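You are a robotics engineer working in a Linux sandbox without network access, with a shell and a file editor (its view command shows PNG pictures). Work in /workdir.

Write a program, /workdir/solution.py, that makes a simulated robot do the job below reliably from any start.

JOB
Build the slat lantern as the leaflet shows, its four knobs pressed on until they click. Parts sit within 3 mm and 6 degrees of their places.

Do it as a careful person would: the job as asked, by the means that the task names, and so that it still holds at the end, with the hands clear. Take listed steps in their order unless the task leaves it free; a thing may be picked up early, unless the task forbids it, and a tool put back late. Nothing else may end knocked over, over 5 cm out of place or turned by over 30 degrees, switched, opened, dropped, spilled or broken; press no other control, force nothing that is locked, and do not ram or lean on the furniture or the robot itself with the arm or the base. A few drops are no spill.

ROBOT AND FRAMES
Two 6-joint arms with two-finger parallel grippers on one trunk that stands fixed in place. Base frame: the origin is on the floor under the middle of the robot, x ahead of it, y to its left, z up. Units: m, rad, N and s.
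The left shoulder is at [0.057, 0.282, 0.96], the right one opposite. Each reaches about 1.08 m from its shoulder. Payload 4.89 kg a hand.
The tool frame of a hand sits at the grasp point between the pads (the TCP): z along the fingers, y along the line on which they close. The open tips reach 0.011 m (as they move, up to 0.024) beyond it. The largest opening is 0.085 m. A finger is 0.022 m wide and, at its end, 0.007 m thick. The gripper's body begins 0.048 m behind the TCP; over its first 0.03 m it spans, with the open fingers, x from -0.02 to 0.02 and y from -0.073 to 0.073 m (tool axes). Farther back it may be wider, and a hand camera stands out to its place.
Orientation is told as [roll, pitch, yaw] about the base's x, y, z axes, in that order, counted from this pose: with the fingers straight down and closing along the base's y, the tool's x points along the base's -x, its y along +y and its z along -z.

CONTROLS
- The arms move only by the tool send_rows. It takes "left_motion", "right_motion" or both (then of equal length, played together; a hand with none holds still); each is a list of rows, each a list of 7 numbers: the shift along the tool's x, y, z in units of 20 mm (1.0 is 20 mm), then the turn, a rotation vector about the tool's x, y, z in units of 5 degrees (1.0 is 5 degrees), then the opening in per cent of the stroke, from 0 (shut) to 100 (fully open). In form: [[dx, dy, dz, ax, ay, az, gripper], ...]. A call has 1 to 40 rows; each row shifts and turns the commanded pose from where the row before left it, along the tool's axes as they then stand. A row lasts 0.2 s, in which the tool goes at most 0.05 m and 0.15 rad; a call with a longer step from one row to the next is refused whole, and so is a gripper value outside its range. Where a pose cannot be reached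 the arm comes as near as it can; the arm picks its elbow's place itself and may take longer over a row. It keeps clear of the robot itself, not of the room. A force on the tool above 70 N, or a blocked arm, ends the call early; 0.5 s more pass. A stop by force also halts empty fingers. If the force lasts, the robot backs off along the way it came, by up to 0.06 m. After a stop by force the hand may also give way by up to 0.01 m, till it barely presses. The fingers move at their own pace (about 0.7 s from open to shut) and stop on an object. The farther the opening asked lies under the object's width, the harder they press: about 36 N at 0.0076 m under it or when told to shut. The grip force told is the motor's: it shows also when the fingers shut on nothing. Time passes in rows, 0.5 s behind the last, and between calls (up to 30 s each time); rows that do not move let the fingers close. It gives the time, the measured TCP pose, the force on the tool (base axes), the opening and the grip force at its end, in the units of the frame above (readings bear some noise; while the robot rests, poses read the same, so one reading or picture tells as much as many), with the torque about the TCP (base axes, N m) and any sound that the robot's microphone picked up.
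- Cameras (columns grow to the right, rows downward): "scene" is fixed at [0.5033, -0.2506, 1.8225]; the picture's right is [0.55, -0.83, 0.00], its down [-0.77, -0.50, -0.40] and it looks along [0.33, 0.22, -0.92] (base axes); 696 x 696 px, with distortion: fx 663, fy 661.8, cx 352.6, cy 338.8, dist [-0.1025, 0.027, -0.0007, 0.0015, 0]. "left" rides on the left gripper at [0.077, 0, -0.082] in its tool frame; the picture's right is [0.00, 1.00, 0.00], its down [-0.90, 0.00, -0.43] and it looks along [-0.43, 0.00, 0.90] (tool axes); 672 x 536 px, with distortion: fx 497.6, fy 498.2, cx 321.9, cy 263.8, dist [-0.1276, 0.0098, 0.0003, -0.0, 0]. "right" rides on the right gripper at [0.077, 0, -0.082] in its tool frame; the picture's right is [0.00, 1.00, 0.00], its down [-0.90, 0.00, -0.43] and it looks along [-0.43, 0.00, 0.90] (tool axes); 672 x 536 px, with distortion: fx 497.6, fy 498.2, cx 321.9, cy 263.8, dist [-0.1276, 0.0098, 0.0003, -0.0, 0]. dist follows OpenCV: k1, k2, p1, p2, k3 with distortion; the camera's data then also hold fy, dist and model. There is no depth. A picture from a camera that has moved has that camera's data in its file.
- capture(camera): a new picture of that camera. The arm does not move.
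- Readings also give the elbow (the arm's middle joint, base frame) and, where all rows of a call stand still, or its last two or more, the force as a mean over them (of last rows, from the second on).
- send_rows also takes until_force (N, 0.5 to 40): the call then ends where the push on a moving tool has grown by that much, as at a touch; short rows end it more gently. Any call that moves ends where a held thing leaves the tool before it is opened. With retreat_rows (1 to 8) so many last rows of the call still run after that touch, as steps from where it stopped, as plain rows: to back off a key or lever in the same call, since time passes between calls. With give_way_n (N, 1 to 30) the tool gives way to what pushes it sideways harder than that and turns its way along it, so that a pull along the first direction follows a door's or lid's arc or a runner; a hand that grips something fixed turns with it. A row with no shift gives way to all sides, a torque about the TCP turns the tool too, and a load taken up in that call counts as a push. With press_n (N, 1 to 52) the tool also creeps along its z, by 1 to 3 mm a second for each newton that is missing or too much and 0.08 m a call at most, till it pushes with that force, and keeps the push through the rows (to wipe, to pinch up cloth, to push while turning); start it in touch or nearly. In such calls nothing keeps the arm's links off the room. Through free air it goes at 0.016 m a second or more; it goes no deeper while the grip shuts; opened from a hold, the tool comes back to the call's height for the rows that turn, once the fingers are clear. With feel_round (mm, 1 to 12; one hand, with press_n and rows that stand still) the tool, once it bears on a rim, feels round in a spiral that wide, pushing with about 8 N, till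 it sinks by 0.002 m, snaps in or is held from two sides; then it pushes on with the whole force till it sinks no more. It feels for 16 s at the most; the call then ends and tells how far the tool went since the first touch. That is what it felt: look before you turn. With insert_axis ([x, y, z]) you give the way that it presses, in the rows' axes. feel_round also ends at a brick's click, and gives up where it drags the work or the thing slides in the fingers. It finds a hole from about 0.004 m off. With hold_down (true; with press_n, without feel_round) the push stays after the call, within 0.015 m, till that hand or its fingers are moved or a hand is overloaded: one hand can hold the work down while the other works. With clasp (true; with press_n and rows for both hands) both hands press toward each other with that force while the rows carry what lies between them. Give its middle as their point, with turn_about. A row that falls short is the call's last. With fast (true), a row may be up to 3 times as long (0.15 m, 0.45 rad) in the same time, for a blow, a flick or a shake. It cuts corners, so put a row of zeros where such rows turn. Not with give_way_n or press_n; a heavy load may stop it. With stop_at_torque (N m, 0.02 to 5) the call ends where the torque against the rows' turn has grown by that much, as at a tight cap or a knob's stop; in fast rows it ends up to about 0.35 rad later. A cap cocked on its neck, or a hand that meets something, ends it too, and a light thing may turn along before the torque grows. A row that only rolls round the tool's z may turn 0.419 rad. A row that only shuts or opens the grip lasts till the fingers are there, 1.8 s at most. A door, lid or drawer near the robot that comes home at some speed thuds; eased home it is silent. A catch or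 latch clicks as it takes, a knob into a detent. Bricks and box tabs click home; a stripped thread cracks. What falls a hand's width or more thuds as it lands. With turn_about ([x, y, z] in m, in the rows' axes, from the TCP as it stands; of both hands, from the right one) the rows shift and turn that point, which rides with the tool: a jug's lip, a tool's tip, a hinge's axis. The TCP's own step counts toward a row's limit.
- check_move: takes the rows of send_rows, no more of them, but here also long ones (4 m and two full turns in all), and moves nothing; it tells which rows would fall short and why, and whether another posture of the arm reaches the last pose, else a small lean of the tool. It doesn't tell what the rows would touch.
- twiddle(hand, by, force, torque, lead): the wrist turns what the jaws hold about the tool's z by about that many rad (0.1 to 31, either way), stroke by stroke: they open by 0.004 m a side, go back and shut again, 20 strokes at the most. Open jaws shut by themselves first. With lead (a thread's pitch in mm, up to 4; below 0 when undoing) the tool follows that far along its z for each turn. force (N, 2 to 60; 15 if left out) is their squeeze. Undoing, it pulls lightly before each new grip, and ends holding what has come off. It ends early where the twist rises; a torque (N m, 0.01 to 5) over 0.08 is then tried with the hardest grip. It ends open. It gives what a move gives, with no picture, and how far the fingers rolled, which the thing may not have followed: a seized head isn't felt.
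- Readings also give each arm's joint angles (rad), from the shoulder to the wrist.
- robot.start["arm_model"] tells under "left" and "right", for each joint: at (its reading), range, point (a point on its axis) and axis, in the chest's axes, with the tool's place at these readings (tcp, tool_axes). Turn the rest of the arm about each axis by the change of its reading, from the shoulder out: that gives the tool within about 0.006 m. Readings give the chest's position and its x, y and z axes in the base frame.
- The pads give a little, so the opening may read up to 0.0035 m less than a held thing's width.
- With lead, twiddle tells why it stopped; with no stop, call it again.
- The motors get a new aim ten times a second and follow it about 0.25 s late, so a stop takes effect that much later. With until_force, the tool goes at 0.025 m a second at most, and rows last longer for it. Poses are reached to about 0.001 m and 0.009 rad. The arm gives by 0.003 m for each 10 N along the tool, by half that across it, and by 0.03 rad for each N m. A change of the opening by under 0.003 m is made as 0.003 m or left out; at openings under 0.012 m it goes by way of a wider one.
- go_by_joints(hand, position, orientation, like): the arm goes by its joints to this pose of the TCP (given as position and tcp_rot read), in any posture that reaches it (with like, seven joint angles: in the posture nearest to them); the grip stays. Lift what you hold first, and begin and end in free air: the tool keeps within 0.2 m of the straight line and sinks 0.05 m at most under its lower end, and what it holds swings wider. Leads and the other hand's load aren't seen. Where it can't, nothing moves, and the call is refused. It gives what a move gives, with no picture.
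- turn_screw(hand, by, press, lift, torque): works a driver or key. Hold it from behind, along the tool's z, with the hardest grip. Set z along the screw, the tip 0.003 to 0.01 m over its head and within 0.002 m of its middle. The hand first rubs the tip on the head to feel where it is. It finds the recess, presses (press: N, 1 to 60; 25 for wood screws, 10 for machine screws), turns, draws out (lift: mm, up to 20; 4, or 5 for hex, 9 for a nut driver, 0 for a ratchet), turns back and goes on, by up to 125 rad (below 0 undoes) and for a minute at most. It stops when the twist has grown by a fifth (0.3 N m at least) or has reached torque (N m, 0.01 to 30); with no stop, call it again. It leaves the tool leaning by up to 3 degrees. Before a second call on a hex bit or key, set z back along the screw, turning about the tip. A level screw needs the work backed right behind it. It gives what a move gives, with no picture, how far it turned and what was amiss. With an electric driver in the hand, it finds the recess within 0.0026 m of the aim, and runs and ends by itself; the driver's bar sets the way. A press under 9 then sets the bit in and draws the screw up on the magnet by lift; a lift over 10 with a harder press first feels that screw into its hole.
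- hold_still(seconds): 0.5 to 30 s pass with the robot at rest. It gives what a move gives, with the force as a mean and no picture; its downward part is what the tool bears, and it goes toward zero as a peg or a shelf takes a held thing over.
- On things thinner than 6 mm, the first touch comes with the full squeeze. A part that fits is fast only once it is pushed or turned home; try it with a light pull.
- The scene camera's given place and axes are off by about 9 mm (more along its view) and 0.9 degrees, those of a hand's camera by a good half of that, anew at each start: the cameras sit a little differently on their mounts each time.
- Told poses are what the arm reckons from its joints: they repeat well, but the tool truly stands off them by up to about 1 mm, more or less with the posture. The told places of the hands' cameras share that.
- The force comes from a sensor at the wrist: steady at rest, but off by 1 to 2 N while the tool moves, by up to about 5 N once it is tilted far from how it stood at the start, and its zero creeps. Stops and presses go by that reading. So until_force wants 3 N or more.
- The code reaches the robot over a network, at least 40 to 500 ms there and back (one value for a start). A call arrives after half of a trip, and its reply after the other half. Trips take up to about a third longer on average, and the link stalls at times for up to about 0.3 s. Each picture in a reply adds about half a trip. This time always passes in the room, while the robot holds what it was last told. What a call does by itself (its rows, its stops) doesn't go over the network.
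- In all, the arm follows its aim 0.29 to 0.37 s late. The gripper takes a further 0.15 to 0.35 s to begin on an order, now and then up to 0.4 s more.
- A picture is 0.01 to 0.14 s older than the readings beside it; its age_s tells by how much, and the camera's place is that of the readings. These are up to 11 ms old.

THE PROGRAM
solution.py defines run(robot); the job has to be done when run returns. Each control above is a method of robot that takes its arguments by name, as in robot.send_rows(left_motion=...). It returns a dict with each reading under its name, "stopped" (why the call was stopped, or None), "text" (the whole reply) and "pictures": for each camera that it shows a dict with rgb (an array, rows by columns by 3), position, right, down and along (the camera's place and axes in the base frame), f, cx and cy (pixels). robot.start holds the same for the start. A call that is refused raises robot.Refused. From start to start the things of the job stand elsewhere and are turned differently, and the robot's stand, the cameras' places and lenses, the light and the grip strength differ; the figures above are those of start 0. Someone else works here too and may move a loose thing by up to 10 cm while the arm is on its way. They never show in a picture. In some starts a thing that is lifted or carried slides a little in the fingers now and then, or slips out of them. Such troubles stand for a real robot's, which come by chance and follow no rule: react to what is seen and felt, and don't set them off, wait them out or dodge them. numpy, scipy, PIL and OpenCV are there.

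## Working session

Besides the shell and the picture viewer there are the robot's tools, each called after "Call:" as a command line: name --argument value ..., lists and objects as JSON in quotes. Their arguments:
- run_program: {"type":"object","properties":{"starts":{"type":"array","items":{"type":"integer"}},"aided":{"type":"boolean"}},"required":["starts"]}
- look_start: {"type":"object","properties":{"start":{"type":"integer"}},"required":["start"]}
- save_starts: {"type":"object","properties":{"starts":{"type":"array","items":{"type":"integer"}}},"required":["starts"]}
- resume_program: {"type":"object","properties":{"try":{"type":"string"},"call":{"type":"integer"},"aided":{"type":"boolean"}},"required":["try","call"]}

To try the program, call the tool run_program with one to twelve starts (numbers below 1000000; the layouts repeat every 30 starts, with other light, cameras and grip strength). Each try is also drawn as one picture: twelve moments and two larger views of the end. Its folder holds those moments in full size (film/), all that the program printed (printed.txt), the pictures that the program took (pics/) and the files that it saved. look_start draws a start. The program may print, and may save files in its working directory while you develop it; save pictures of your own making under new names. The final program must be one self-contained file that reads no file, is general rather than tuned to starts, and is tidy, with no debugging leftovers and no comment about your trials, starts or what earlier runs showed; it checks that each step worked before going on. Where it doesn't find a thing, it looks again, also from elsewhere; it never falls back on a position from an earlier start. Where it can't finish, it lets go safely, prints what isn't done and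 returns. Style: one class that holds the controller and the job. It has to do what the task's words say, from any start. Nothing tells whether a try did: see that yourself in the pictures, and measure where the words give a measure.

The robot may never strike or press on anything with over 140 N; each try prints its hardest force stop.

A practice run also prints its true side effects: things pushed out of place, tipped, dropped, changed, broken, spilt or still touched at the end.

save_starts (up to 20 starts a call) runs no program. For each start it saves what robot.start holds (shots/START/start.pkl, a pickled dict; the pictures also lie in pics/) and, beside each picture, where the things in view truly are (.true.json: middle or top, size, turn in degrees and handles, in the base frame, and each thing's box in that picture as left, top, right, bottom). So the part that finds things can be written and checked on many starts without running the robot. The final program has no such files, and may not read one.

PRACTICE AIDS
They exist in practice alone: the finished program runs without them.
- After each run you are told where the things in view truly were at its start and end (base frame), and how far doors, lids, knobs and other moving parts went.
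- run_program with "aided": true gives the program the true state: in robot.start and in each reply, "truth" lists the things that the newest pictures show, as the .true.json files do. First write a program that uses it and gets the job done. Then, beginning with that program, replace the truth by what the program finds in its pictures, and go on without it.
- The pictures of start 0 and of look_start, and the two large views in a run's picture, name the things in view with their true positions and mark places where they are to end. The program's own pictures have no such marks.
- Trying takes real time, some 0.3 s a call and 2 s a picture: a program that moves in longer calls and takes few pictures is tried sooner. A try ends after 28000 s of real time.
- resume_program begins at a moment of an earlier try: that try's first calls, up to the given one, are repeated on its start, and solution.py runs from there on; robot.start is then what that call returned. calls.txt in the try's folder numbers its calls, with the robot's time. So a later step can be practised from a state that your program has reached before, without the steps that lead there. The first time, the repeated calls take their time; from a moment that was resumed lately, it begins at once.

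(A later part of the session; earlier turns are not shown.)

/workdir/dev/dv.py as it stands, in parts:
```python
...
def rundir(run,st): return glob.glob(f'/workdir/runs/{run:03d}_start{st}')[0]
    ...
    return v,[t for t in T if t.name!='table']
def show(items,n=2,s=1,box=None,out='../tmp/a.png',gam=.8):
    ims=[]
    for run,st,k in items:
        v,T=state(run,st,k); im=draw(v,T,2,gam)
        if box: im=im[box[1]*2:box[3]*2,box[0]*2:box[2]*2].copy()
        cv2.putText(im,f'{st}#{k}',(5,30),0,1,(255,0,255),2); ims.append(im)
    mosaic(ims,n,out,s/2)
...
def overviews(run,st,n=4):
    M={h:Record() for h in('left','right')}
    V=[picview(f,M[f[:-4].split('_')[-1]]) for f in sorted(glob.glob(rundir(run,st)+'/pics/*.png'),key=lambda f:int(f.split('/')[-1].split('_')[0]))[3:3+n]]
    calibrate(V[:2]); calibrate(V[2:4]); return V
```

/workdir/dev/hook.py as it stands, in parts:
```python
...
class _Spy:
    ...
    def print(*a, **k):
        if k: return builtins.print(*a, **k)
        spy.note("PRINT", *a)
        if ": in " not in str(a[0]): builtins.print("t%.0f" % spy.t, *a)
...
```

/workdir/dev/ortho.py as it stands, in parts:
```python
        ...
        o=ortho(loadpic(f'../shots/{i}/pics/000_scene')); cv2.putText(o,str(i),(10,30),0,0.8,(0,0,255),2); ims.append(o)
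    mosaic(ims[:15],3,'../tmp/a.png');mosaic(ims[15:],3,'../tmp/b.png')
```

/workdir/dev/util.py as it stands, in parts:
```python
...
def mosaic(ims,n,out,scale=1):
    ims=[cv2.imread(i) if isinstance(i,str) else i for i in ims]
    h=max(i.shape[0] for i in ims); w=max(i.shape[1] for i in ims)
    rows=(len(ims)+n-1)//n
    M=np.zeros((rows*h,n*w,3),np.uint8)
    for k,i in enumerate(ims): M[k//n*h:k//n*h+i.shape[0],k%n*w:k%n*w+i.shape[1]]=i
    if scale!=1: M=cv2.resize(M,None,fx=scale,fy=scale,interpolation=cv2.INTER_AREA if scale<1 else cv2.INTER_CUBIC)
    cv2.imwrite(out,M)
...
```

Call:
run_program --starts '[155,156,157,158,159,160,161,162,163,164,165,166]'

```text
start 155: the program ran to its end; ended at 1105 s after 695 calls; force stops 0; side effects: none; picture: runs/038_start155/film.png
truly, at the start (base frame, m): lantern base middle [0.863, -0.064, 0.754], turned 17.0 degrees; candle dish middle [0.794, -0.37, 0.75], turned -4.0 degrees; pillar candle middle [0.66, -0.479, 0.775], turned -86.0 degrees; corner post middle [0.846, -0.276, 0.83], turned -101.0 degrees; corner post middle [0.725, -0.252, 0.83], turned -11.0 degrees; door post middle [0.907, -0.287, 0.83], turned -101.0 degrees; door post middle [0.785, -0.264, 0.83], turned 79.0 degrees; red slat middle [0.823, 0.143, 0.765], turned -86.0 degrees; red slat middle [0.699, 0.133, 0.765], turned -86.0 degrees; red slat middle [0.916, 0.15, 0.765], turned -86.0 degrees; yellow slat middle [0.761, 0.138, 0.765], turned -86.0 degrees; yellow slat middle [0.947, 0.152, 0.765], turned -86.0 degrees; yellow slat middle [0.854, 0.145, 0.765], turned -86.0 degrees; teal slat middle [0.73, 0.135, 0.765], turned -86.0 degrees; teal slat middle [0.885, 0.147, 0.765], turned -86.0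 degrees; teal slat middle [0.792, 0.14, 0.765], turned -86.0 degrees
truly, at the end (base frame, m): lantern base middle [0.712, -0.042, 0.754], turned 17.0 degrees; candle dish middle [0.712, -0.041, 0.773], turned 12.0 degrees; pillar candle middle [0.711, -0.041, 0.803], turned -55.0 degrees; corner post middle [0.748, 0.028, 0.832], turned -163.0 degrees; corner post middle [0.781, -0.078, 0.832], turned 109.0 degrees; door post middle [0.643, -0.006, 0.832], turned 17.0 degrees; door post middle [0.676, -0.11, 0.832], turned 17.0 degrees; red slat middle [0.765, -0.025, 0.787], turned -73.0 degrees; red slat middle [0.728, -0.094, 0.787], turned -163.0 degrees; red slat middle [0.695, 0.011, 0.787], turned 18.0 degrees; yellow slat middle [0.729, -0.095, 0.826], turned 17.0 degrees; yellow slat middle [0.696, 0.011, 0.826], turned 18.0 degrees; yellow slat middle [0.764, -0.025, 0.826], turned -73.0 degrees; teal slat middle [0.728, -0.094, 0.865], turned 17.0 degrees; lantern top middle [0.712, -0.042, 0.917], turned -73.0 degrees; post knob middle [0.643, -0.006, 0.912], turned -167.0 degrees
dish: in the recess
candle: in the dish
corner post: in the back right socket
corner post: in the back left socket
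door post: in the front right socket
door post: in the front left socket
red slat: in the left grooves
red slat: in the back grooves
red slat: in the right grooves
yellow slat: in the left grooves
yellow slat: in the back grooves
yellow slat: in the right grooves
teal slat: in the left grooves
teal slat: in the back grooves
teal slat: in the right grooves
frame: in its place over the pins
looking for the knob
knob: in its place on a pin
knob: in its place on a pin
knob: in its place on a pin
knob: in its place on a pin
The lantern is built.

start 156: the program ran to its end; ended at 1371 s after 711 calls; force stops 0; side effects: none; picture: runs/038_start156/film.png
truly, at the start (base frame, m): lantern base middle [0.895, -0.064, 0.754], turned -17.0 degrees; candle dish middle [0.967, -0.311, 0.75], turned 35.0 degrees; pillar candle middle [0.743, -0.097, 0.775], turned 48.0 degrees; corner post middle [0.841, -0.214, 0.83], turned -86.0 degrees; corner post middle [0.717, -0.222, 0.83], turned 4.0 degrees; door post middle [0.903, -0.209, 0.83], turned -86.0 degrees; door post middle [0.779, -0.218, 0.83], turned 94.0 degrees; red slat middle [0.803, 0.143, 0.765], turned -78.0 degrees; red slat middle [0.681, 0.116, 0.765], turned -78.0 degrees; red slat middle [0.893, 0.162, 0.765], turned -78.0 degrees; yellow slat middle [0.742, 0.129, 0.765], turned -78.0 degrees; yellow slat middle [0.924, 0.169, 0.765], turned -78.0 degrees; yellow slat middle [0.833, 0.149, 0.765], turned -78.0 degrees; teal slat middle [0.712, 0.123, 0.765], turned -78.0 degrees; teal slat middle [0.863, 0.156, 0.765], turned -78.0 degrees; teal slat middle [0.772, 0.136, 0.765], turned -78.0 degrees
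truly, at the end (base frame, m): lantern base middle [0.715, -0.041, 0.754], turned -27.0 degrees; candle dish middle [0.715, -0.041, 0.773], turned 53.0 degrees; pillar candle middle [0.714, -0.041, 0.803], turned 52.0 degrees; corner post middle [0.79, -0.018, 0.832], turned 153.0 degrees; corner post middle [0.739, -0.115, 0.832], turned 63.0 degrees; door post middle [0.692, 0.033, 0.832], turned -28.0 degrees; door post middle [0.642, -0.065, 0.832], turned -27.0 degrees; red slat middle [0.764, -0.066, 0.787], turned 62.0 degrees; red slat middle [0.69, -0.09, 0.787], turned -27.0 degrees; red slat middle [0.741, 0.008, 0.787], turned -27.0 degrees; yellow slat middle [0.691, -0.09, 0.826], turned -27.0 degrees; yellow slat middle [0.741, 0.008, 0.826], turned -27.0 degrees; yellow slat middle [0.765, -0.066, 0.826], turned -118.0 degrees; teal slat middle [0.69, -0.091, 0.865], turned -27.0 degrees; teal slat middle [0.741, 0.007, 0.865], turned -27.0 degrees; teal slat middle [0.764, -0.066, 0.865], turned -117.0 degrees
looking for the base
dish: in the recess
candle: in the dish
corner post: in the back right socket
corner post: in the back left socket
door post: in the front right socket
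door post: in the front left socket
red slat: in the left grooves
red slat: in the back grooves
red slat: in the right grooves
yellow slat: in the left grooves
yellow slat: in the back grooves
yellow slat: in the right grooves
teal slat: in the left grooves
teal slat: in the back grooves
teal slat: in the right grooves
frame: in its place over the pins
the knob has slipped out of the fingers
looking for the knob
knob: in its place on a pin
knob: in its place on a pin
knob: in its place on a pin
knob: in its place on a pin
The lantern is built.

start 157: the program ran to its end; ended at 1194 s after 727 calls; force stops 0; side effects: none; picture: runs/038_start157/film.png
truly, at the start (base frame, m): lantern base middle [0.888, -0.135, 0.754], turned -175.0 degrees; candle dish middle [0.723, -0.388, 0.75], turned -78.0 degrees; pillar candle middle [0.835, -0.563, 0.775], turned -30.0 degrees; corner post middle [0.858, -0.275, 0.83], turned -80.0 degrees; corner post middle [0.736, -0.297, 0.83], turned 10.0 degrees; door post middle [0.919, -0.264, 0.83], turned -80.0 degrees; door post middle [0.797, -0.286, 0.83], turned 100.0 degrees; red slat middle [0.8, 0.048, 0.765], turned -92.0 degrees; red slat middle [0.676, 0.052, 0.765], turned -92.0 degrees; red slat middle [0.893, 0.045, 0.765], turned -92.0 degrees; yellow slat middle [0.738, 0.05, 0.765], turned -92.0 degrees; yellow slat middle [0.924, 0.044, 0.765], turned -92.0 degrees; yellow slat middle [0.831, 0.047, 0.765], turned -92.0 degrees; teal slat middle [0.707, 0.051, 0.765], turned -92.0 degrees; teal slat middle [0.862, 0.046, 0.765], turned -92.0 degrees; teal slat middle [0.769, 0.049, 0.765], turned -92.0 degrees
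truly, at the end (base frame, m): lantern base middle [0.7, -0.105, 0.754], turned -175.0 degrees; candle dish middle [0.7, -0.106, 0.773], turned -28.0 degrees; pillar candle middle [0.7, -0.106, 0.803], turned 7.0 degrees; corner post middle [0.751, -0.046, 0.832], turned -175.0 degrees; corner post middle [0.759, -0.155, 0.832], turned 94.0 degrees; door post middle [0.64, -0.055, 0.832], turned 5.0 degrees; door post middle [0.65, -0.164, 0.832], turned 5.0 degrees; red slat middle [0.755, -0.101, 0.787], turned -85.0 degrees; red slat middle [0.705, -0.16, 0.787], turned 5.0 degrees; red slat middle [0.696, -0.05, 0.787], turned 5.0 degrees; yellow slat middle [0.705, -0.159, 0.826], turned -175.0 degrees; yellow slat middle [0.695, -0.05, 0.826], turned 5.0 degrees; yellow slat middle [0.755, -0.1, 0.826], turned -85.0 degrees; teal slat middle [0.705, -0.16, 0.865], turned 5.0 degrees; teal slat middle [0.755, -0.1, 0.865], turned 95.0 degrees; lantern top middle [0.7, -0.105, 0.917], turned -85.0 degrees
dish: in the recess
candle: in the dish
corner post: in the back right socket
corner post: in the back left socket
the door post has slid in the fingers
looking for the door post
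door post: in the front right socket
door post: in the front left socket
red slat: in the left grooves
red slat: in the back grooves
red slat: in the right grooves
yellow slat: in the left grooves
yellow slat: in the back grooves
yellow slat: in the right grooves
teal slat: in the left grooves
teal slat: in the back grooves
teal slat: in the right grooves
the frame has slipped out of the fingers
looking for the frame
frame: in its place over the pins
knob: in its place on a pin
knob: in its place on a pin
knob: in its place on a pin
knob: in its place on a pin
The lantern is built.

start 158: the program ran to its end; ended at 1112 s after 640 calls; force stops 0; side effects: none; picture: runs/038_start158/film.png
truly, at the start (base frame, m): lantern base middle [0.81, 0.088, 0.754], turned 84.0 degrees; candle dish middle [0.998, 0.066, 0.75], turned -98.0 degrees; pillar candle middle [0.651, -0.118, 0.775], turned 171.0 degrees; corner post middle [0.865, -0.097, 0.83], turned -82.0 degrees; corner post middle [0.742, -0.115, 0.83], turned 8.0 degrees; door post middle [0.926, -0.088, 0.83], turned -82.0 degrees; door post middle [0.803, -0.106, 0.83], turned 98.0 degrees; red slat middle [0.788, 0.247, 0.765], turned -89.0 degrees; red slat middle [0.664, 0.245, 0.765], turned -89.0 degrees; red slat middle [0.881, 0.249, 0.765], turned -89.0 degrees; yellow slat middle [0.726, 0.246, 0.765], turned -89.0 degrees; yellow slat middle [0.912, 0.249, 0.765], turned -89.0 degrees; yellow slat middle [0.819, 0.248, 0.765], turned -89.0 degrees; teal slat middle [0.695, 0.246, 0.765], turned -89.0 degrees; teal slat middle [0.85, 0.248, 0.765], turned -89.0 degrees; teal slat middle [0.757, 0.247, 0.765], turned -89.0 degrees
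truly, at the end (base frame, m): lantern base middle [0.701, 0.03, 0.754], turned 85.0 degrees; candle dish middle [0.701, 0.03, 0.773], turned -103.0 degrees; pillar candle middle [0.7, 0.03, 0.803], turned -180.0 degrees; corner post middle [0.642, -0.02, 0.832], turned -5.0 degrees; corner post middle [0.752, -0.03, 0.832], turned 85.0 degrees; red slat middle [0.696, -0.025, 0.787], turned -5.0 degrees; red slat middle [0.647, 0.035, 0.787], turned -95.0 degrees; red slat middle [0.756, 0.025, 0.787], turned -95.0 degrees; yellow slat middle [0.756, 0.025, 0.826], turned -95.0 degrees; yellow slat middle [0.697, -0.025, 0.826], turned -5.0 degrees; teal slat middle [0.757, 0.025, 0.865], turned -95.0 degrees; teal slat middle [0.697, -0.025, 0.865], turned -5.0 degrees; lantern top middle [0.702, 0.03, 0.917], turned 175.0 degrees; post knob middle [0.752, -0.03, 0.912], turned -26.0 degrees; post knob middle [0.761, 0.08, 0.912], turned 46.0 degrees; post knob middle [0.651, 0.09, 0.912], turned -136.0 degrees
dish: in the recess
candle: in the dish
corner post: in the back left socket
corner post: in the back right socket
door post: in the front right socket
door post: in the front left socket
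red slat: in the left grooves
red slat: in the back grooves
red slat: in the right grooves
yellow slat: in the left grooves
yellow slat: in the back grooves
yellow slat: in the right grooves
teal slat: in the left grooves
teal slat: in the back grooves
teal slat: in the right grooves
frame: in its place over the pins
knob: in its place on a pin
looking for the knob
knob: in its place on a pin
knob: in its place on a pin
knob: in its place on a pin
The lantern is built.

start 159: the program ran to its end; ended at 1131 s after 658 calls; force stops 0; side effects: none; picture: runs/038_start159/film.png
truly, at the start (base frame, m): lantern base middle [0.776, -0.038, 0.754], turned 140.0 degrees; candle dish middle [0.752, -0.287, 0.75], turned 88.0 degrees; pillar candle middle [0.984, -0.03, 0.775], turned 145.0 degrees; corner post middle [0.926, -0.193, 0.83], turned -92.0 degrees; corner post middle [0.802, -0.189, 0.83], turned -2.0 degrees; door post middle [0.988, -0.195, 0.83], turned -92.0 degrees; door post middle [0.864, -0.191, 0.83], turned 88.0 degrees; red slat middle [0.823, 0.162, 0.765], turned -92.0 degrees; red slat middle [0.699, 0.166, 0.765], turned -92.0 degrees; red slat middle [0.916, 0.158, 0.765], turned -92.0 degrees; yellow slat middle [0.761, 0.164, 0.765], turned -92.0 degrees; yellow slat middle [0.947, 0.157, 0.765], turned -92.0 degrees; yellow slat middle [0.854, 0.161, 0.765], turned -92.0 degrees; teal slat middle [0.73, 0.165, 0.765], turned -92.0 degrees; teal slat middle [0.885, 0.16, 0.765], turned -92.0 degrees; teal slat middle [0.792, 0.163, 0.765], turned -92.0 degrees
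truly, at the end (base frame, m): lantern base middle [0.727, -0.007, 0.754], turned 140.0 degrees; candle dish middle [0.726, -0.008, 0.773], turned 109.0 degrees; pillar candle middle [0.726, -0.007, 0.803], turned 121.0 degrees; corner post middle [0.649, -0.015, 0.832], turned -40.0 degrees; corner post middle [0.734, -0.085, 0.832], turned 50.0 degrees; door post middle [0.804, 0.0, 0.832], turned -129.0 degrees; door post middle [0.72, 0.07, 0.832], turned -129.0 degrees; red slat middle [0.692, -0.049, 0.787], turned -40.0 degrees; red slat middle [0.684, 0.028, 0.787], turned 50.0 degrees; red slat middle [0.769, -0.042, 0.787], turned 50.0 degrees; yellow slat middle [0.685, 0.028, 0.826], turned 50.0 degrees; yellow slat middle [0.769, -0.042, 0.826], turned 50.0 degrees; yellow slat middle [0.692, -0.05, 0.826], turned -40.0 degrees; teal slat middle [0.77, -0.042, 0.865], turned 50.0 degrees; teal slat middle [0.692, -0.05, 0.865], turned -40.0 degrees; lantern top middle [0.727, -0.007, 0.917], turned 140.0 degrees
dish: in the recess
candle: in the dish
corner post: in the back left socket
corner post: in the back right socket
door post: in the front right socket
door post: in the front left socket
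red slat: in the left grooves
red slat: in the back grooves
red slat: in the right grooves
yellow slat: in the left grooves
yellow slat: in the back grooves
yellow slat: in the right grooves
teal slat: in the left grooves
teal slat: in the back grooves
teal slat: in the right grooves
frame: in its place over the pins
knob: in its place on a pin
knob: in its place on a pin
knob: in its place on a pin
knob: in its place on a pin
The lantern is built.

start 160: the program ran to its end; ended at 1029 s after 677 calls; force stops 0; side effects: none; picture: runs/038_start160/film.png
truly, at the start (base frame, m): lantern base middle [0.776, -0.046, 0.754], turned -118.0 degrees; candle dish middle [0.757, -0.377, 0.75], turned 68.0 degrees; pillar candle middle [0.986, -0.104, 0.775], turned -71.0 degrees; corner post middle [0.81, -0.215, 0.83], turned -90.0 degrees; corner post middle [0.686, -0.215, 0.83], turned 0.0 degrees; door post middle [0.872, -0.216, 0.83], turned -90.0 degrees; door post middle [0.748, -0.215, 0.83], turned 90.0 degrees; red slat middle [0.826, 0.186, 0.765], turned -89.0 degrees; red slat middle [0.702, 0.183, 0.765], turned -89.0 degrees; red slat middle [0.919, 0.188, 0.765], turned -89.0 degrees; yellow slat middle [0.764, 0.184, 0.765], turned -89.0 degrees; yellow slat middle [0.95, 0.188, 0.765], turned -89.0 degrees; yellow slat middle [0.857, 0.186, 0.765], turned -89.0 degrees; teal slat middle [0.733, 0.184, 0.765], turned -89.0 degrees; teal slat middle [0.888, 0.187, 0.765], turned -89.0 degrees; teal slat middle [0.795, 0.185, 0.765], turned -89.0 degrees
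truly, at the end (base frame, m): lantern base middle [0.717, -0.015, 0.754], turned -120.0 degrees; candle dish middle [0.716, -0.015, 0.773], turned 97.0 degrees; pillar candle middle [0.716, -0.015, 0.803], turned -71.0 degrees; corner post middle [0.792, 0.004, 0.832], turned 149.0 degrees; corner post middle [0.736, -0.091, 0.832], turned 59.0 degrees; door post middle [0.697, 0.06, 0.832], turned -30.0 degrees; door post middle [0.642, -0.035, 0.832], turned -31.0 degrees; red slat middle [0.764, -0.043, 0.787], turned 60.0 degrees; red slat middle [0.689, -0.063, 0.787], turned -30.0 degrees; red slat middle [0.745, 0.032, 0.787], turned -31.0 degrees; yellow slat middle [0.689, -0.063, 0.826], turned -30.0 degrees; yellow slat middle [0.745, 0.032, 0.826], turned -31.0 degrees; yellow slat middle [0.764, -0.043, 0.826], turned 59.0 degrees; teal slat middle [0.689, -0.063, 0.865], turned -31.0 degrees; teal slat middle [0.745, 0.032, 0.865], turned -31.0 degrees; teal slat middle [0.764, -0.043, 0.865], turned 59.0 degrees
dish: in the recess
candle: in the dish
corner post: in the back right socket
corner post: in the back left socket
door post: in the front right socket
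door post: in the front left socket
red slat: in the left grooves
red slat: in the back grooves
red slat: in the right grooves
yellow slat: in the left grooves
yellow slat: in the back grooves
yellow slat: in the right grooves
teal slat: in the left grooves
teal slat: in the back grooves
teal slat: in the right grooves
frame: in its place over the pins
knob: in its place on a pin
knob: in its place on a pin
knob: in its place on a pin
knob: in its place on a pin
The lantern is built.

start 161: the program ran to its end; ended at 1373 s after 751 calls; force stops 0; side effects: none; picture: runs/038_start161/film.png
truly, at the start (base frame, m): lantern base middle [0.775, 0.076, 0.754], turned -175.0 degrees; candle dish middle [0.79, -0.222, 0.75], turned -71.0 degrees; pillar candle middle [0.671, -0.198, 0.775], turned 33.0 degrees; corner post middle [0.89, -0.115, 0.83], turned -84.0 degrees; corner post middle [0.767, -0.127, 0.83], turned 6.0 degrees; door post middle [0.952, -0.109, 0.83], turned -84.0 degrees; door post middle [0.829, -0.121, 0.83], turned 96.0 degrees; red slat middle [0.878, 0.251, 0.765], turned -91.0 degrees; red slat middle [0.754, 0.252, 0.765], turned -91.0 degrees; red slat middle [0.971, 0.249, 0.765], turned -91.0 degrees; yellow slat middle [0.816, 0.251, 0.765], turned -91.0 degrees; yellow slat middle [1.002, 0.249, 0.765], turned -91.0 degrees; yellow slat middle [0.909, 0.25, 0.765], turned -91.0 degrees; teal slat middle [0.785, 0.252, 0.765], turned -91.0 degrees; teal slat middle [0.94, 0.25, 0.765], turned -91.0 degrees; teal slat middle [0.847, 0.251, 0.765], turned -91.0 degrees
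truly, at the end (base frame, m): lantern base middle [0.707, 0.028, 0.754], turned -175.0 degrees; candle dish middle [0.706, 0.028, 0.773], turned -56.0 degrees; pillar candle middle [0.706, 0.027, 0.803], turned 38.0 degrees; corner post middle [0.657, -0.033, 0.832], turned 5.0 degrees; corner post middle [0.766, -0.022, 0.832], turned 96.0 degrees; door post middle [0.647, 0.077, 0.832], turned -84.0 degrees; red slat middle [0.712, -0.027, 0.787], turned 5.0 degrees; red slat middle [0.652, 0.022, 0.787], turned -85.0 degrees; red slat middle [0.762, 0.032, 0.787], turned -85.0 degrees; yellow slat middle [0.761, 0.033, 0.826], turned -85.0 degrees; yellow slat middle [0.712, -0.027, 0.826], turned 6.0 degrees; teal slat middle [0.761, 0.032, 0.865], turned -85.0 degrees; lantern top middle [0.707, 0.028, 0.917], turned -174.0 degrees; post knob middle [0.647, 0.077, 0.912], turned -175.0 degrees; post knob middle [0.657, -0.033, 0.912], turned -121.0 degrees; post knob middle [0.766, -0.022, 0.912], turned 95.0 degrees
looking for the dish
dish: in the recess
candle: in the dish
corner post: in the back left socket
corner post: in the back right socket
door post: in the front right socket
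door post: in the front left socket
red slat: in the left grooves
red slat: in the back grooves
red slat: in the right grooves
yellow slat: in the left grooves
yellow slat: in the back grooves
yellow slat: in the right grooves
teal slat: in the left grooves
teal slat: in the back grooves
teal slat: in the right grooves
frame: in its place over the pins
knob: in its place on a pin
the knob has slipped out of the fingers
looking for the knob
knob: in its place on a pin
knob: in its place on a pin
knob: in its place on a pin
The lantern is built.

start 162: the program ran to its end; ended at 1036 s after 636 calls; force stops 0; side effects: none; picture: runs/038_start162/film.png
truly, at the start (base frame, m): lantern base middle [0.743, -0.063, 0.754], turned 85.0 degrees; candle dish middle [0.922, -0.149, 0.75], turned 122.0 degrees; pillar candle middle [0.735, -0.568, 0.775], turned -63.0 degrees; corner post middle [0.858, -0.309, 0.83], turned -110.0 degrees; corner post middle [0.741, -0.267, 0.83], turned -20.0 degrees; door post middle [0.916, -0.331, 0.83], turned -110.0 degrees; door post middle [0.799, -0.288, 0.83], turned 70.0 degrees; red slat middle [0.782, 0.128, 0.765], turned -93.0 degrees; red slat middle [0.658, 0.134, 0.765], turned -93.0 degrees; red slat middle [0.875, 0.123, 0.765], turned -93.0 degrees; yellow slat middle [0.72, 0.131, 0.765], turned -93.0 degrees; yellow slat middle [0.906, 0.122, 0.765], turned -93.0 degrees; yellow slat middle [0.813, 0.126, 0.765], turned -93.0 degrees; teal slat middle [0.689, 0.132, 0.765], turned -93.0 degrees; teal slat middle [0.844, 0.125, 0.765], turned -93.0 degrees; teal slat middle [0.751, 0.129, 0.765], turned -93.0 degrees
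truly, at the end (base frame, m): lantern base middle [0.701, -0.055, 0.754], turned 84.0 degrees; candle dish middle [0.701, -0.055, 0.773], turned 131.0 degrees; pillar candle middle [0.701, -0.055, 0.803], turned -9.0 degrees; corner post middle [0.762, -0.006, 0.832], turned 174.0 degrees; corner post middle [0.751, -0.115, 0.832], turned 84.0 degrees; door post middle [0.652, 0.005, 0.832], turned -6.0 degrees; door post middle [0.641, -0.104, 0.832], turned -6.0 degrees; red slat middle [0.756, -0.061, 0.787], turned -96.0 degrees; red slat middle [0.696, -0.109, 0.787], turned 174.0 degrees; yellow slat middle [0.696, -0.109, 0.826], turned 174.0 degrees; yellow slat middle [0.757, -0.06, 0.826], turned -96.0 degrees; teal slat middle [0.696, -0.109, 0.865], turned 174.0 degrees; teal slat middle [0.756, -0.06, 0.865], turned -96.0 degrees; lantern top middle [0.702, -0.054, 0.917], turned -96.0 degrees; post knob middle [0.762, -0.006, 0.912], turned 37.0 degrees; post knob middle [0.751, -0.115, 0.912], turned -82.0 degrees
dish: in the recess
candle: in the dish
corner post: in the back right socket
corner post: in the back left socket
door post: in the front right socket
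door post: in the front left socket
red slat: in the left grooves
red slat: in the back grooves
red slat: in the right grooves
yellow slat: in the left grooves
yellow slat: in the back grooves
yellow slat: in the right grooves
teal slat: in the left grooves
teal slat: in the back grooves
teal slat: in the right grooves
frame: in its place over the pins
knob: in its place on a pin
knob: in its place on a pin
knob: in its place on a pin
knob: in its place on a pin
The lantern is built.

start 163: the program ran to its end; ended at 1247 s after 701 calls; force stops 0; side effects: none; picture: runs/038_start163/film.png
truly, at the start (base frame, m): lantern base middle [0.809, -0.13, 0.754], turned -85.0 degrees; candle dish middle [0.86, -0.369, 0.75], turned 68.0 degrees; pillar candle middle [0.914, -0.457, 0.775], turned 134.0 degrees; corner post middle [0.851, -0.27, 0.83], turned -84.0 degrees; corner post middle [0.728, -0.283, 0.83], turned 6.0 degrees; door post middle [0.913, -0.264, 0.83], turned -84.0 degrees; door post middle [0.79, -0.276, 0.83], turned 96.0 degrees; red slat middle [0.797, 0.033, 0.765], turned -94.0 degrees; red slat middle [0.674, 0.041, 0.765], turned -94.0 degrees; red slat middle [0.89, 0.027, 0.765], turned -94.0 degrees; yellow slat middle [0.735, 0.037, 0.765], turned -94.0 degrees; yellow slat middle [0.921, 0.025, 0.765], turned -94.0 degrees; yellow slat middle [0.828, 0.031, 0.765], turned -94.0 degrees; teal slat middle [0.705, 0.039, 0.765], turned -94.0 degrees; teal slat middle [0.859, 0.029, 0.765], turned -94.0 degrees; teal slat middle [0.766, 0.035, 0.765], turned -94.0 degrees
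truly, at the end (base frame, m): lantern base middle [0.7, -0.121, 0.754], turned -84.0 degrees; candle dish middle [0.699, -0.121, 0.773], turned 88.0 degrees; pillar candle middle [0.699, -0.121, 0.803], turned 167.0 degrees; corner post middle [0.75, -0.061, 0.832], turned -174.0 degrees; corner post middle [0.761, -0.17, 0.832], turned 96.0 degrees; door post middle [0.64, -0.072, 0.832], turned 6.0 degrees; door post middle [0.651, -0.181, 0.832], turned 5.0 degrees; red slat middle [0.755, -0.115, 0.787], turned -84.0 degrees; red slat middle [0.706, -0.176, 0.787], turned -174.0 degrees; red slat middle [0.695, -0.066, 0.787], turned 5.0 degrees; yellow slat middle [0.706, -0.176, 0.826], turned -174.0 degrees; yellow slat middle [0.695, -0.066, 0.826], turned 6.0 degrees; yellow slat middle [0.755, -0.116, 0.826], turned -84.0 degrees; teal slat middle [0.706, -0.176, 0.865], turned 6.0 degrees; teal slat middle [0.755, -0.115, 0.865], turned -84.0 degrees; lantern top middle [0.7, -0.121, 0.917], turned -84.0 degrees
dish: in the recess
candle: in the dish
corner post: in the back right socket
corner post: in the back left socket
door post: in the front right socket
door post: in the front left socket
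red slat: in the left grooves
red slat: in the back grooves
the red slat has slid in the fingers
looking for the red slat
red slat: in the right grooves
yellow slat: in the left grooves
yellow slat: in the back grooves
yellow slat: in the right grooves
teal slat: in the left grooves
teal slat: in the back grooves
teal slat: in the right grooves
frame: in its place over the pins
knob: in its place on a pin
knob: in its place on a pin
knob: in its place on a pin
knob: in its place on a pin
The lantern is built.

start 164: the program ran to its end; ended at 1246 s after 727 calls; force stops 0; side effects: none; picture: runs/038_start164/film.png
truly, at the start (base frame, m): lantern base middle [0.81, -0.059, 0.754], turned -84.0 degrees; candle dish middle [0.646, -0.213, 0.75], turned -31.0 degrees; pillar candle middle [0.802, -0.31, 0.775], turned -11.0 degrees; corner post middle [0.871, -0.205, 0.83], turned -89.0 degrees; corner post middle [0.747, -0.207, 0.83], turned 1.0 degrees; door post middle [0.933, -0.205, 0.83], turned -89.0 degrees; door post middle [0.809, -0.206, 0.83], turned 91.0 degrees; red slat middle [0.862, 0.106, 0.765], turned -92.0 degrees; red slat middle [0.738, 0.11, 0.765], turned -92.0 degrees; red slat middle [0.955, 0.103, 0.765], turned -92.0 degrees; yellow slat middle [0.8, 0.108, 0.765], turned -92.0 degrees; yellow slat middle [0.986, 0.102, 0.765], turned -92.0 degrees; yellow slat middle [0.893, 0.105, 0.765], turned -92.0 degrees; teal slat middle [0.769, 0.109, 0.765], turned -92.0 degrees; teal slat middle [0.924, 0.104, 0.765], turned -92.0 degrees; teal slat middle [0.831, 0.107, 0.765], turned -92.0 degrees
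truly, at the end (base frame, m): lantern base middle [0.699, -0.069, 0.754], turned -82.0 degrees; candle dish middle [0.699, -0.069, 0.773], turned -10.0 degrees; pillar candle middle [0.698, -0.069, 0.803], turned 13.0 degrees; corner post middle [0.746, -0.006, 0.832], turned -171.0 degrees; corner post middle [0.762, -0.115, 0.832], turned 99.0 degrees; door post middle [0.637, -0.023, 0.832], turned 9.0 degrees; door post middle [0.653, -0.131, 0.832], turned 9.0 degrees; red slat middle [0.754, -0.061, 0.787], turned -82.0 degrees; red slat middle [0.708, -0.123, 0.787], turned -172.0 degrees; yellow slat middle [0.708, -0.123, 0.826], turned -172.0 degrees; yellow slat middle [0.754, -0.06, 0.826], turned -81.0 degrees; teal slat middle [0.707, -0.123, 0.865], turned 8.0 degrees; teal slat middle [0.754, -0.061, 0.865], turned -82.0 degrees; lantern top middle [0.699, -0.069, 0.917], turned 98.0 degrees; post knob middle [0.653, -0.131, 0.912], turned 105.0 degrees; post knob middle [0.762, -0.115, 0.912], turned 81.0 degrees
looking for the dish
the dish has slipped out of the fingers
looking for the dish
dish: in the recess
candle: in the dish
corner post: in the back right socket
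corner post: in the back left socket
door post: in the front right socket
door post: in the front left socket
red slat: in the left grooves
red slat: in the back grooves
the red slat has slid in the fingers
looking for the red slat
red slat: in the right grooves
yellow slat: in the left grooves
yellow slat: in the back grooves
yellow slat: in the right grooves
teal slat: in the left grooves
teal slat: in the back grooves
teal slat: in the right grooves
frame: in its place over the pins
knob: in its place on a pin
knob: in its place on a pin
knob: in its place on a pin
knob: in its place on a pin
The lantern is built.

start 165: the program ran to its end; ended at 1165 s after 718 calls; force stops 0; side effects: none; picture: runs/038_start165/film.png
truly, at the start (base frame, m): lantern base middle [0.778, -0.146, 0.754], turned 22.0 degrees; candle dish middle [0.908, -0.452, 0.75], turned 116.0 degrees; pillar candle middle [0.805, -0.55, 0.775], turned -113.0 degrees; corner post middle [0.929, -0.307, 0.83], turned -77.0 degrees; corner post middle [0.808, -0.334, 0.83], turned 13.0 degrees; door post middle [0.989, -0.294, 0.83], turned -77.0 degrees; door post middle [0.868, -0.32, 0.83], turned 103.0 degrees; red slat middle [0.793, 0.074, 0.765], turned -89.0 degrees; red slat middle [0.669, 0.072, 0.765], turned -89.0 degrees; red slat middle [0.886, 0.076, 0.765], turned -89.0 degrees; yellow slat middle [0.731, 0.073, 0.765], turned -89.0 degrees; yellow slat middle [0.917, 0.077, 0.765], turned -89.0 degrees; yellow slat middle [0.824, 0.075, 0.765], turned -89.0 degrees; teal slat middle [0.7, 0.073, 0.765], turned -89.0 degrees; teal slat middle [0.855, 0.076, 0.765], turned -89.0 degrees; teal slat middle [0.762, 0.074, 0.765], turned -89.0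 degrees
truly, at the end (base frame, m): lantern base middle [0.717, -0.1, 0.754], turned 23.0 degrees; candle dish middle [0.716, -0.1, 0.773], turned 152.0 degrees; pillar candle middle [0.716, -0.1, 0.803], turned -78.0 degrees; corner post middle [0.746, -0.028, 0.832], turned -157.0 degrees; corner post middle [0.788, -0.13, 0.832], turned 113.0 degrees; door post middle [0.645, -0.071, 0.832], turned 23.0 degrees; door post middle [0.687, -0.172, 0.832], turned 22.0 degrees; red slat middle [0.768, -0.078, 0.787], turned 113.0 degrees; red slat middle [0.738, -0.151, 0.787], turned -157.0 degrees; red slat middle [0.696, -0.049, 0.787], turned 23.0 degrees; yellow slat middle [0.738, -0.151, 0.826], turned -157.0 degrees; yellow slat middle [0.695, -0.049, 0.826], turned 23.0 degrees; yellow slat middle [0.768, -0.079, 0.826], turned -68.0 degrees; teal slat middle [0.738, -0.151, 0.865], turned 22.0 degrees; teal slat middle [0.767, -0.079, 0.865], turned -68.0 degrees; lantern top middle [0.717, -0.1, 0.917], turned -67.0 degrees
dish: in the recess
candle: in the dish
corner post: in the back right socket
corner post: in the back left socket
door post: in the front right socket
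door post: in the front left socket
red slat: in the left grooves
red slat: in the back grooves
red slat: in the right grooves
the yellow slat has slipped out of the fingers
looking for the yellow slat
looking for the yellow slat
looking for the frame
looking for the yellow slat
yellow slat: in the left grooves
yellow slat: in the back grooves
yellow slat: in the right grooves
teal slat: in the left grooves
teal slat: in the back grooves
teal slat: in the right grooves
frame: in its place over the pins
knob: in its place on a pin
knob: in its place on a pin
knob: in its place on a pin
knob: in its place on a pin
The lantern is built.

start 166: the program ran to its end; ended at 1202 s after 670 calls; force stops 0; side effects: none; picture: runs/038_start166/film.png
truly, at the start (base frame, m): lantern base middle [0.825, 0.076, 0.754], turned -79.0 degrees; candle dish middle [1.037, -0.205, 0.75], turned -104.0 degrees; pillar candle middle [0.726, -0.189, 0.775], turned -30.0 degrees; corner post middle [0.857, -0.114, 0.83], turned -91.0 degrees; corner post middle [0.733, -0.113, 0.83], turned -1.0 degrees; door post middle [0.919, -0.115, 0.83], turned -91.0 degrees; door post middle [0.795, -0.114, 0.83], turned 89.0 degrees; red slat middle [0.821, 0.273, 0.765], turned -79.0 degrees; red slat middle [0.699, 0.249, 0.765], turned -79.0 degrees; red slat middle [0.912, 0.29, 0.765], turned -79.0 degrees; yellow slat middle [0.76, 0.261, 0.765], turned -79.0 degrees; yellow slat middle [0.942, 0.296, 0.765], turned -79.0 degrees; yellow slat middle [0.851, 0.278, 0.765], turned -79.0 degrees; teal slat middle [0.729, 0.255, 0.765], turned -79.0 degrees; teal slat middle [0.882, 0.284, 0.765], turned -79.0 degrees; teal slat middle [0.79, 0.267, 0.765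], turned -79.0 degrees
truly, at the end (base frame, m): lantern base middle [0.707, 0.026, 0.754], turned -79.0 degrees; candle dish middle [0.707, 0.027, 0.773], turned -94.0 degrees; pillar candle middle [0.706, 0.027, 0.803], turned -33.0 degrees; corner post middle [0.772, -0.018, 0.832], turned 100.0 degrees; door post middle [0.643, 0.07, 0.832], turned 10.0 degrees; door post middle [0.663, -0.038, 0.832], turned 11.0 degrees; red slat middle [0.762, 0.036, 0.787], turned -80.0 degrees; red slat middle [0.718, -0.028, 0.787], turned 10.0 degrees; yellow slat middle [0.718, -0.027, 0.826], turned 11.0 degrees; yellow slat middle [0.762, 0.037, 0.826], turned -79.0 degrees; teal slat middle [0.717, -0.028, 0.865], turned 10.0 degrees; teal slat middle [0.762, 0.036, 0.865], turned -79.0 degrees; lantern top middle [0.707, 0.026, 0.917], turned -80.0 degrees; post knob middle [0.643, 0.07, 0.912], turned 95.0 degrees; post knob middle [0.751, 0.09, 0.912], turned 178.0 degrees; post knob middle [0.772, -0.018, 0.912], turned -176.0 degrees
dish: in the recess
candle: in the dish
corner post: in the back right socket
corner post: in the back left socket
door post: in the front right socket
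door post: in the front left socket
red slat: in the left grooves
red slat: in the back grooves
red slat: in the right grooves
yellow slat: in the left grooves
yellow slat: in the back grooves
yellow slat: in the right grooves
teal slat: in the left grooves
teal slat: in the back grooves
teal slat: in the right grooves
frame: in its place over the pins
knob: in its place on a pin
knob: in its place on a pin
knob: in its place on a pin
knob: in its place on a pin
The lantern is built.
```

```bash
cd /workdir; ls runs/038_start165/film; python -c "
import cv2,glob
for f in sorted(glob.glob('runs/038_start165/film/*'))[-4:]: print(f,cv2.imread(f).shape if f.endswith('png') else '')"; cmp solution.py runs/038_start165/solution.py && echo same
```

```text
00_0s.png
01_49s.png
02_94s.png
03_137s.png
04_192s.png
05_265s.png
06_414s.png
07_576s.png
08_756s.png
09_886s.png
10_1036s.png
11_1165s.png
runs/038_start165/film/08_756s.png (400, 640, 3)
runs/038_start165/film/09_886s.png (400, 640, 3)
runs/038_start165/film/10_1036s.png (400, 640, 3)
runs/038_start165/film/11_1165s.png (400, 640, 3)
same
```

View /workdir/runs/038_start165/film.png

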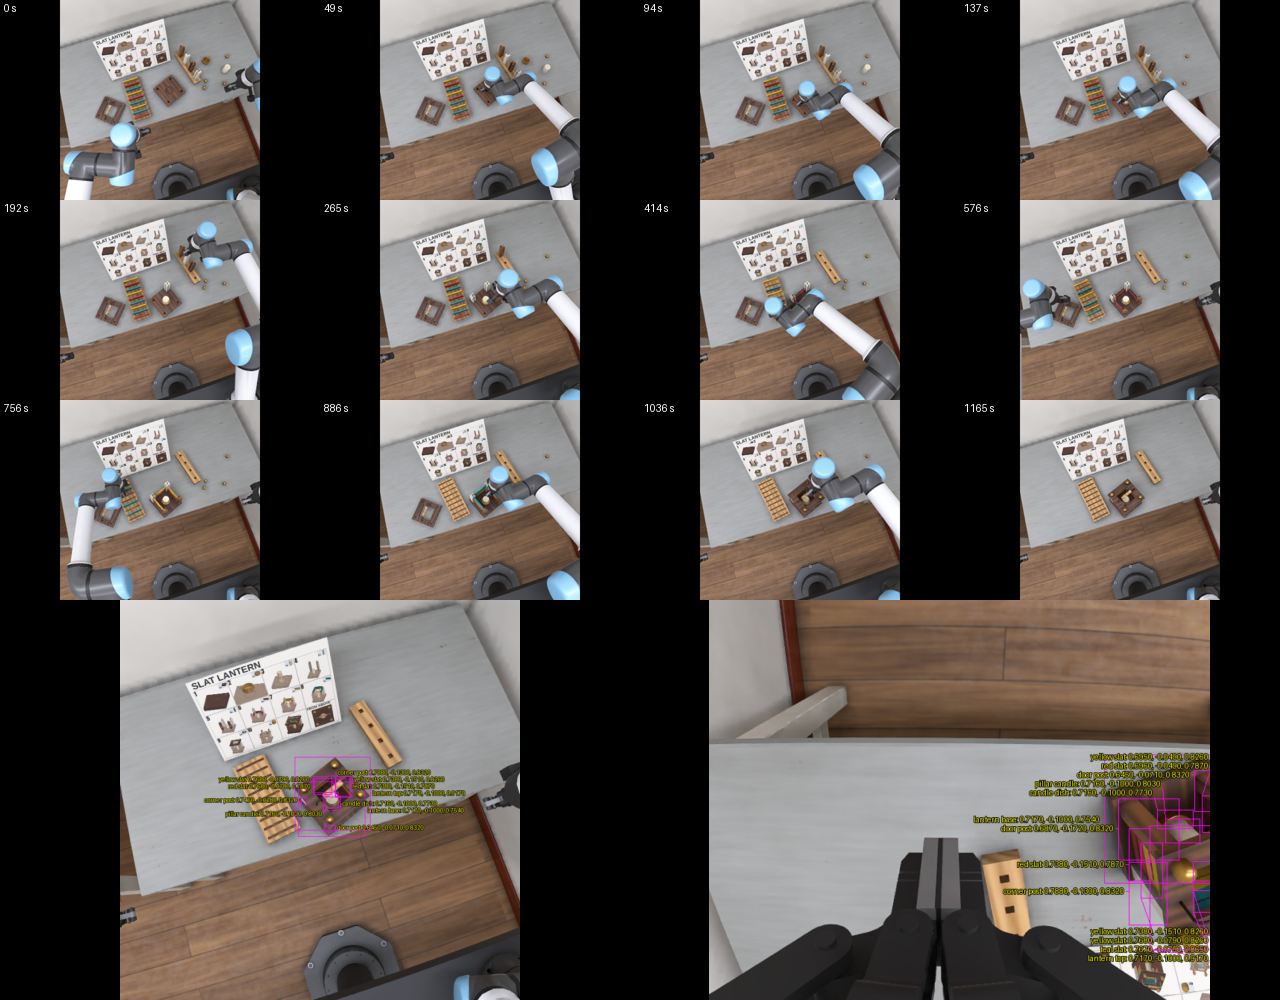

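```bash
cd /workdir/dev; python - <<'EOF'
from dv import *
A=[];Bm=[]
for st in range(155,167):
    d=rundir(38,st)
    im=cv2.imread(sorted(glob.glob(d+'/film/*.png'))[-1])[20:300,120:520].copy(); im=cv2.resize(im,None,fx=1.2,fy=1.2,interpolation=cv2.INTER_CUBIC); cv2.putText(im,str(st),(5,30),0,1,(255,0,255),2); A.append(im)
    fs=sorted(glob.glob(d+'/pics/*.png'),key=lambda f:int(f.split('/')[-1].split('_')[0]))
    im=cv2.imread(fs[-2]); im=(255*(im/255.)**.75).astype(np.uint8); cv2.putText(im,str(st),(5,50),0,1.6,(255,0,255),3); Bm.append(im)
mosaic(A,4,'../tmp/a.png',1); mosaic(Bm,4,'../tmp/b.png',.7)
EOF
```

```text
(no output)
```

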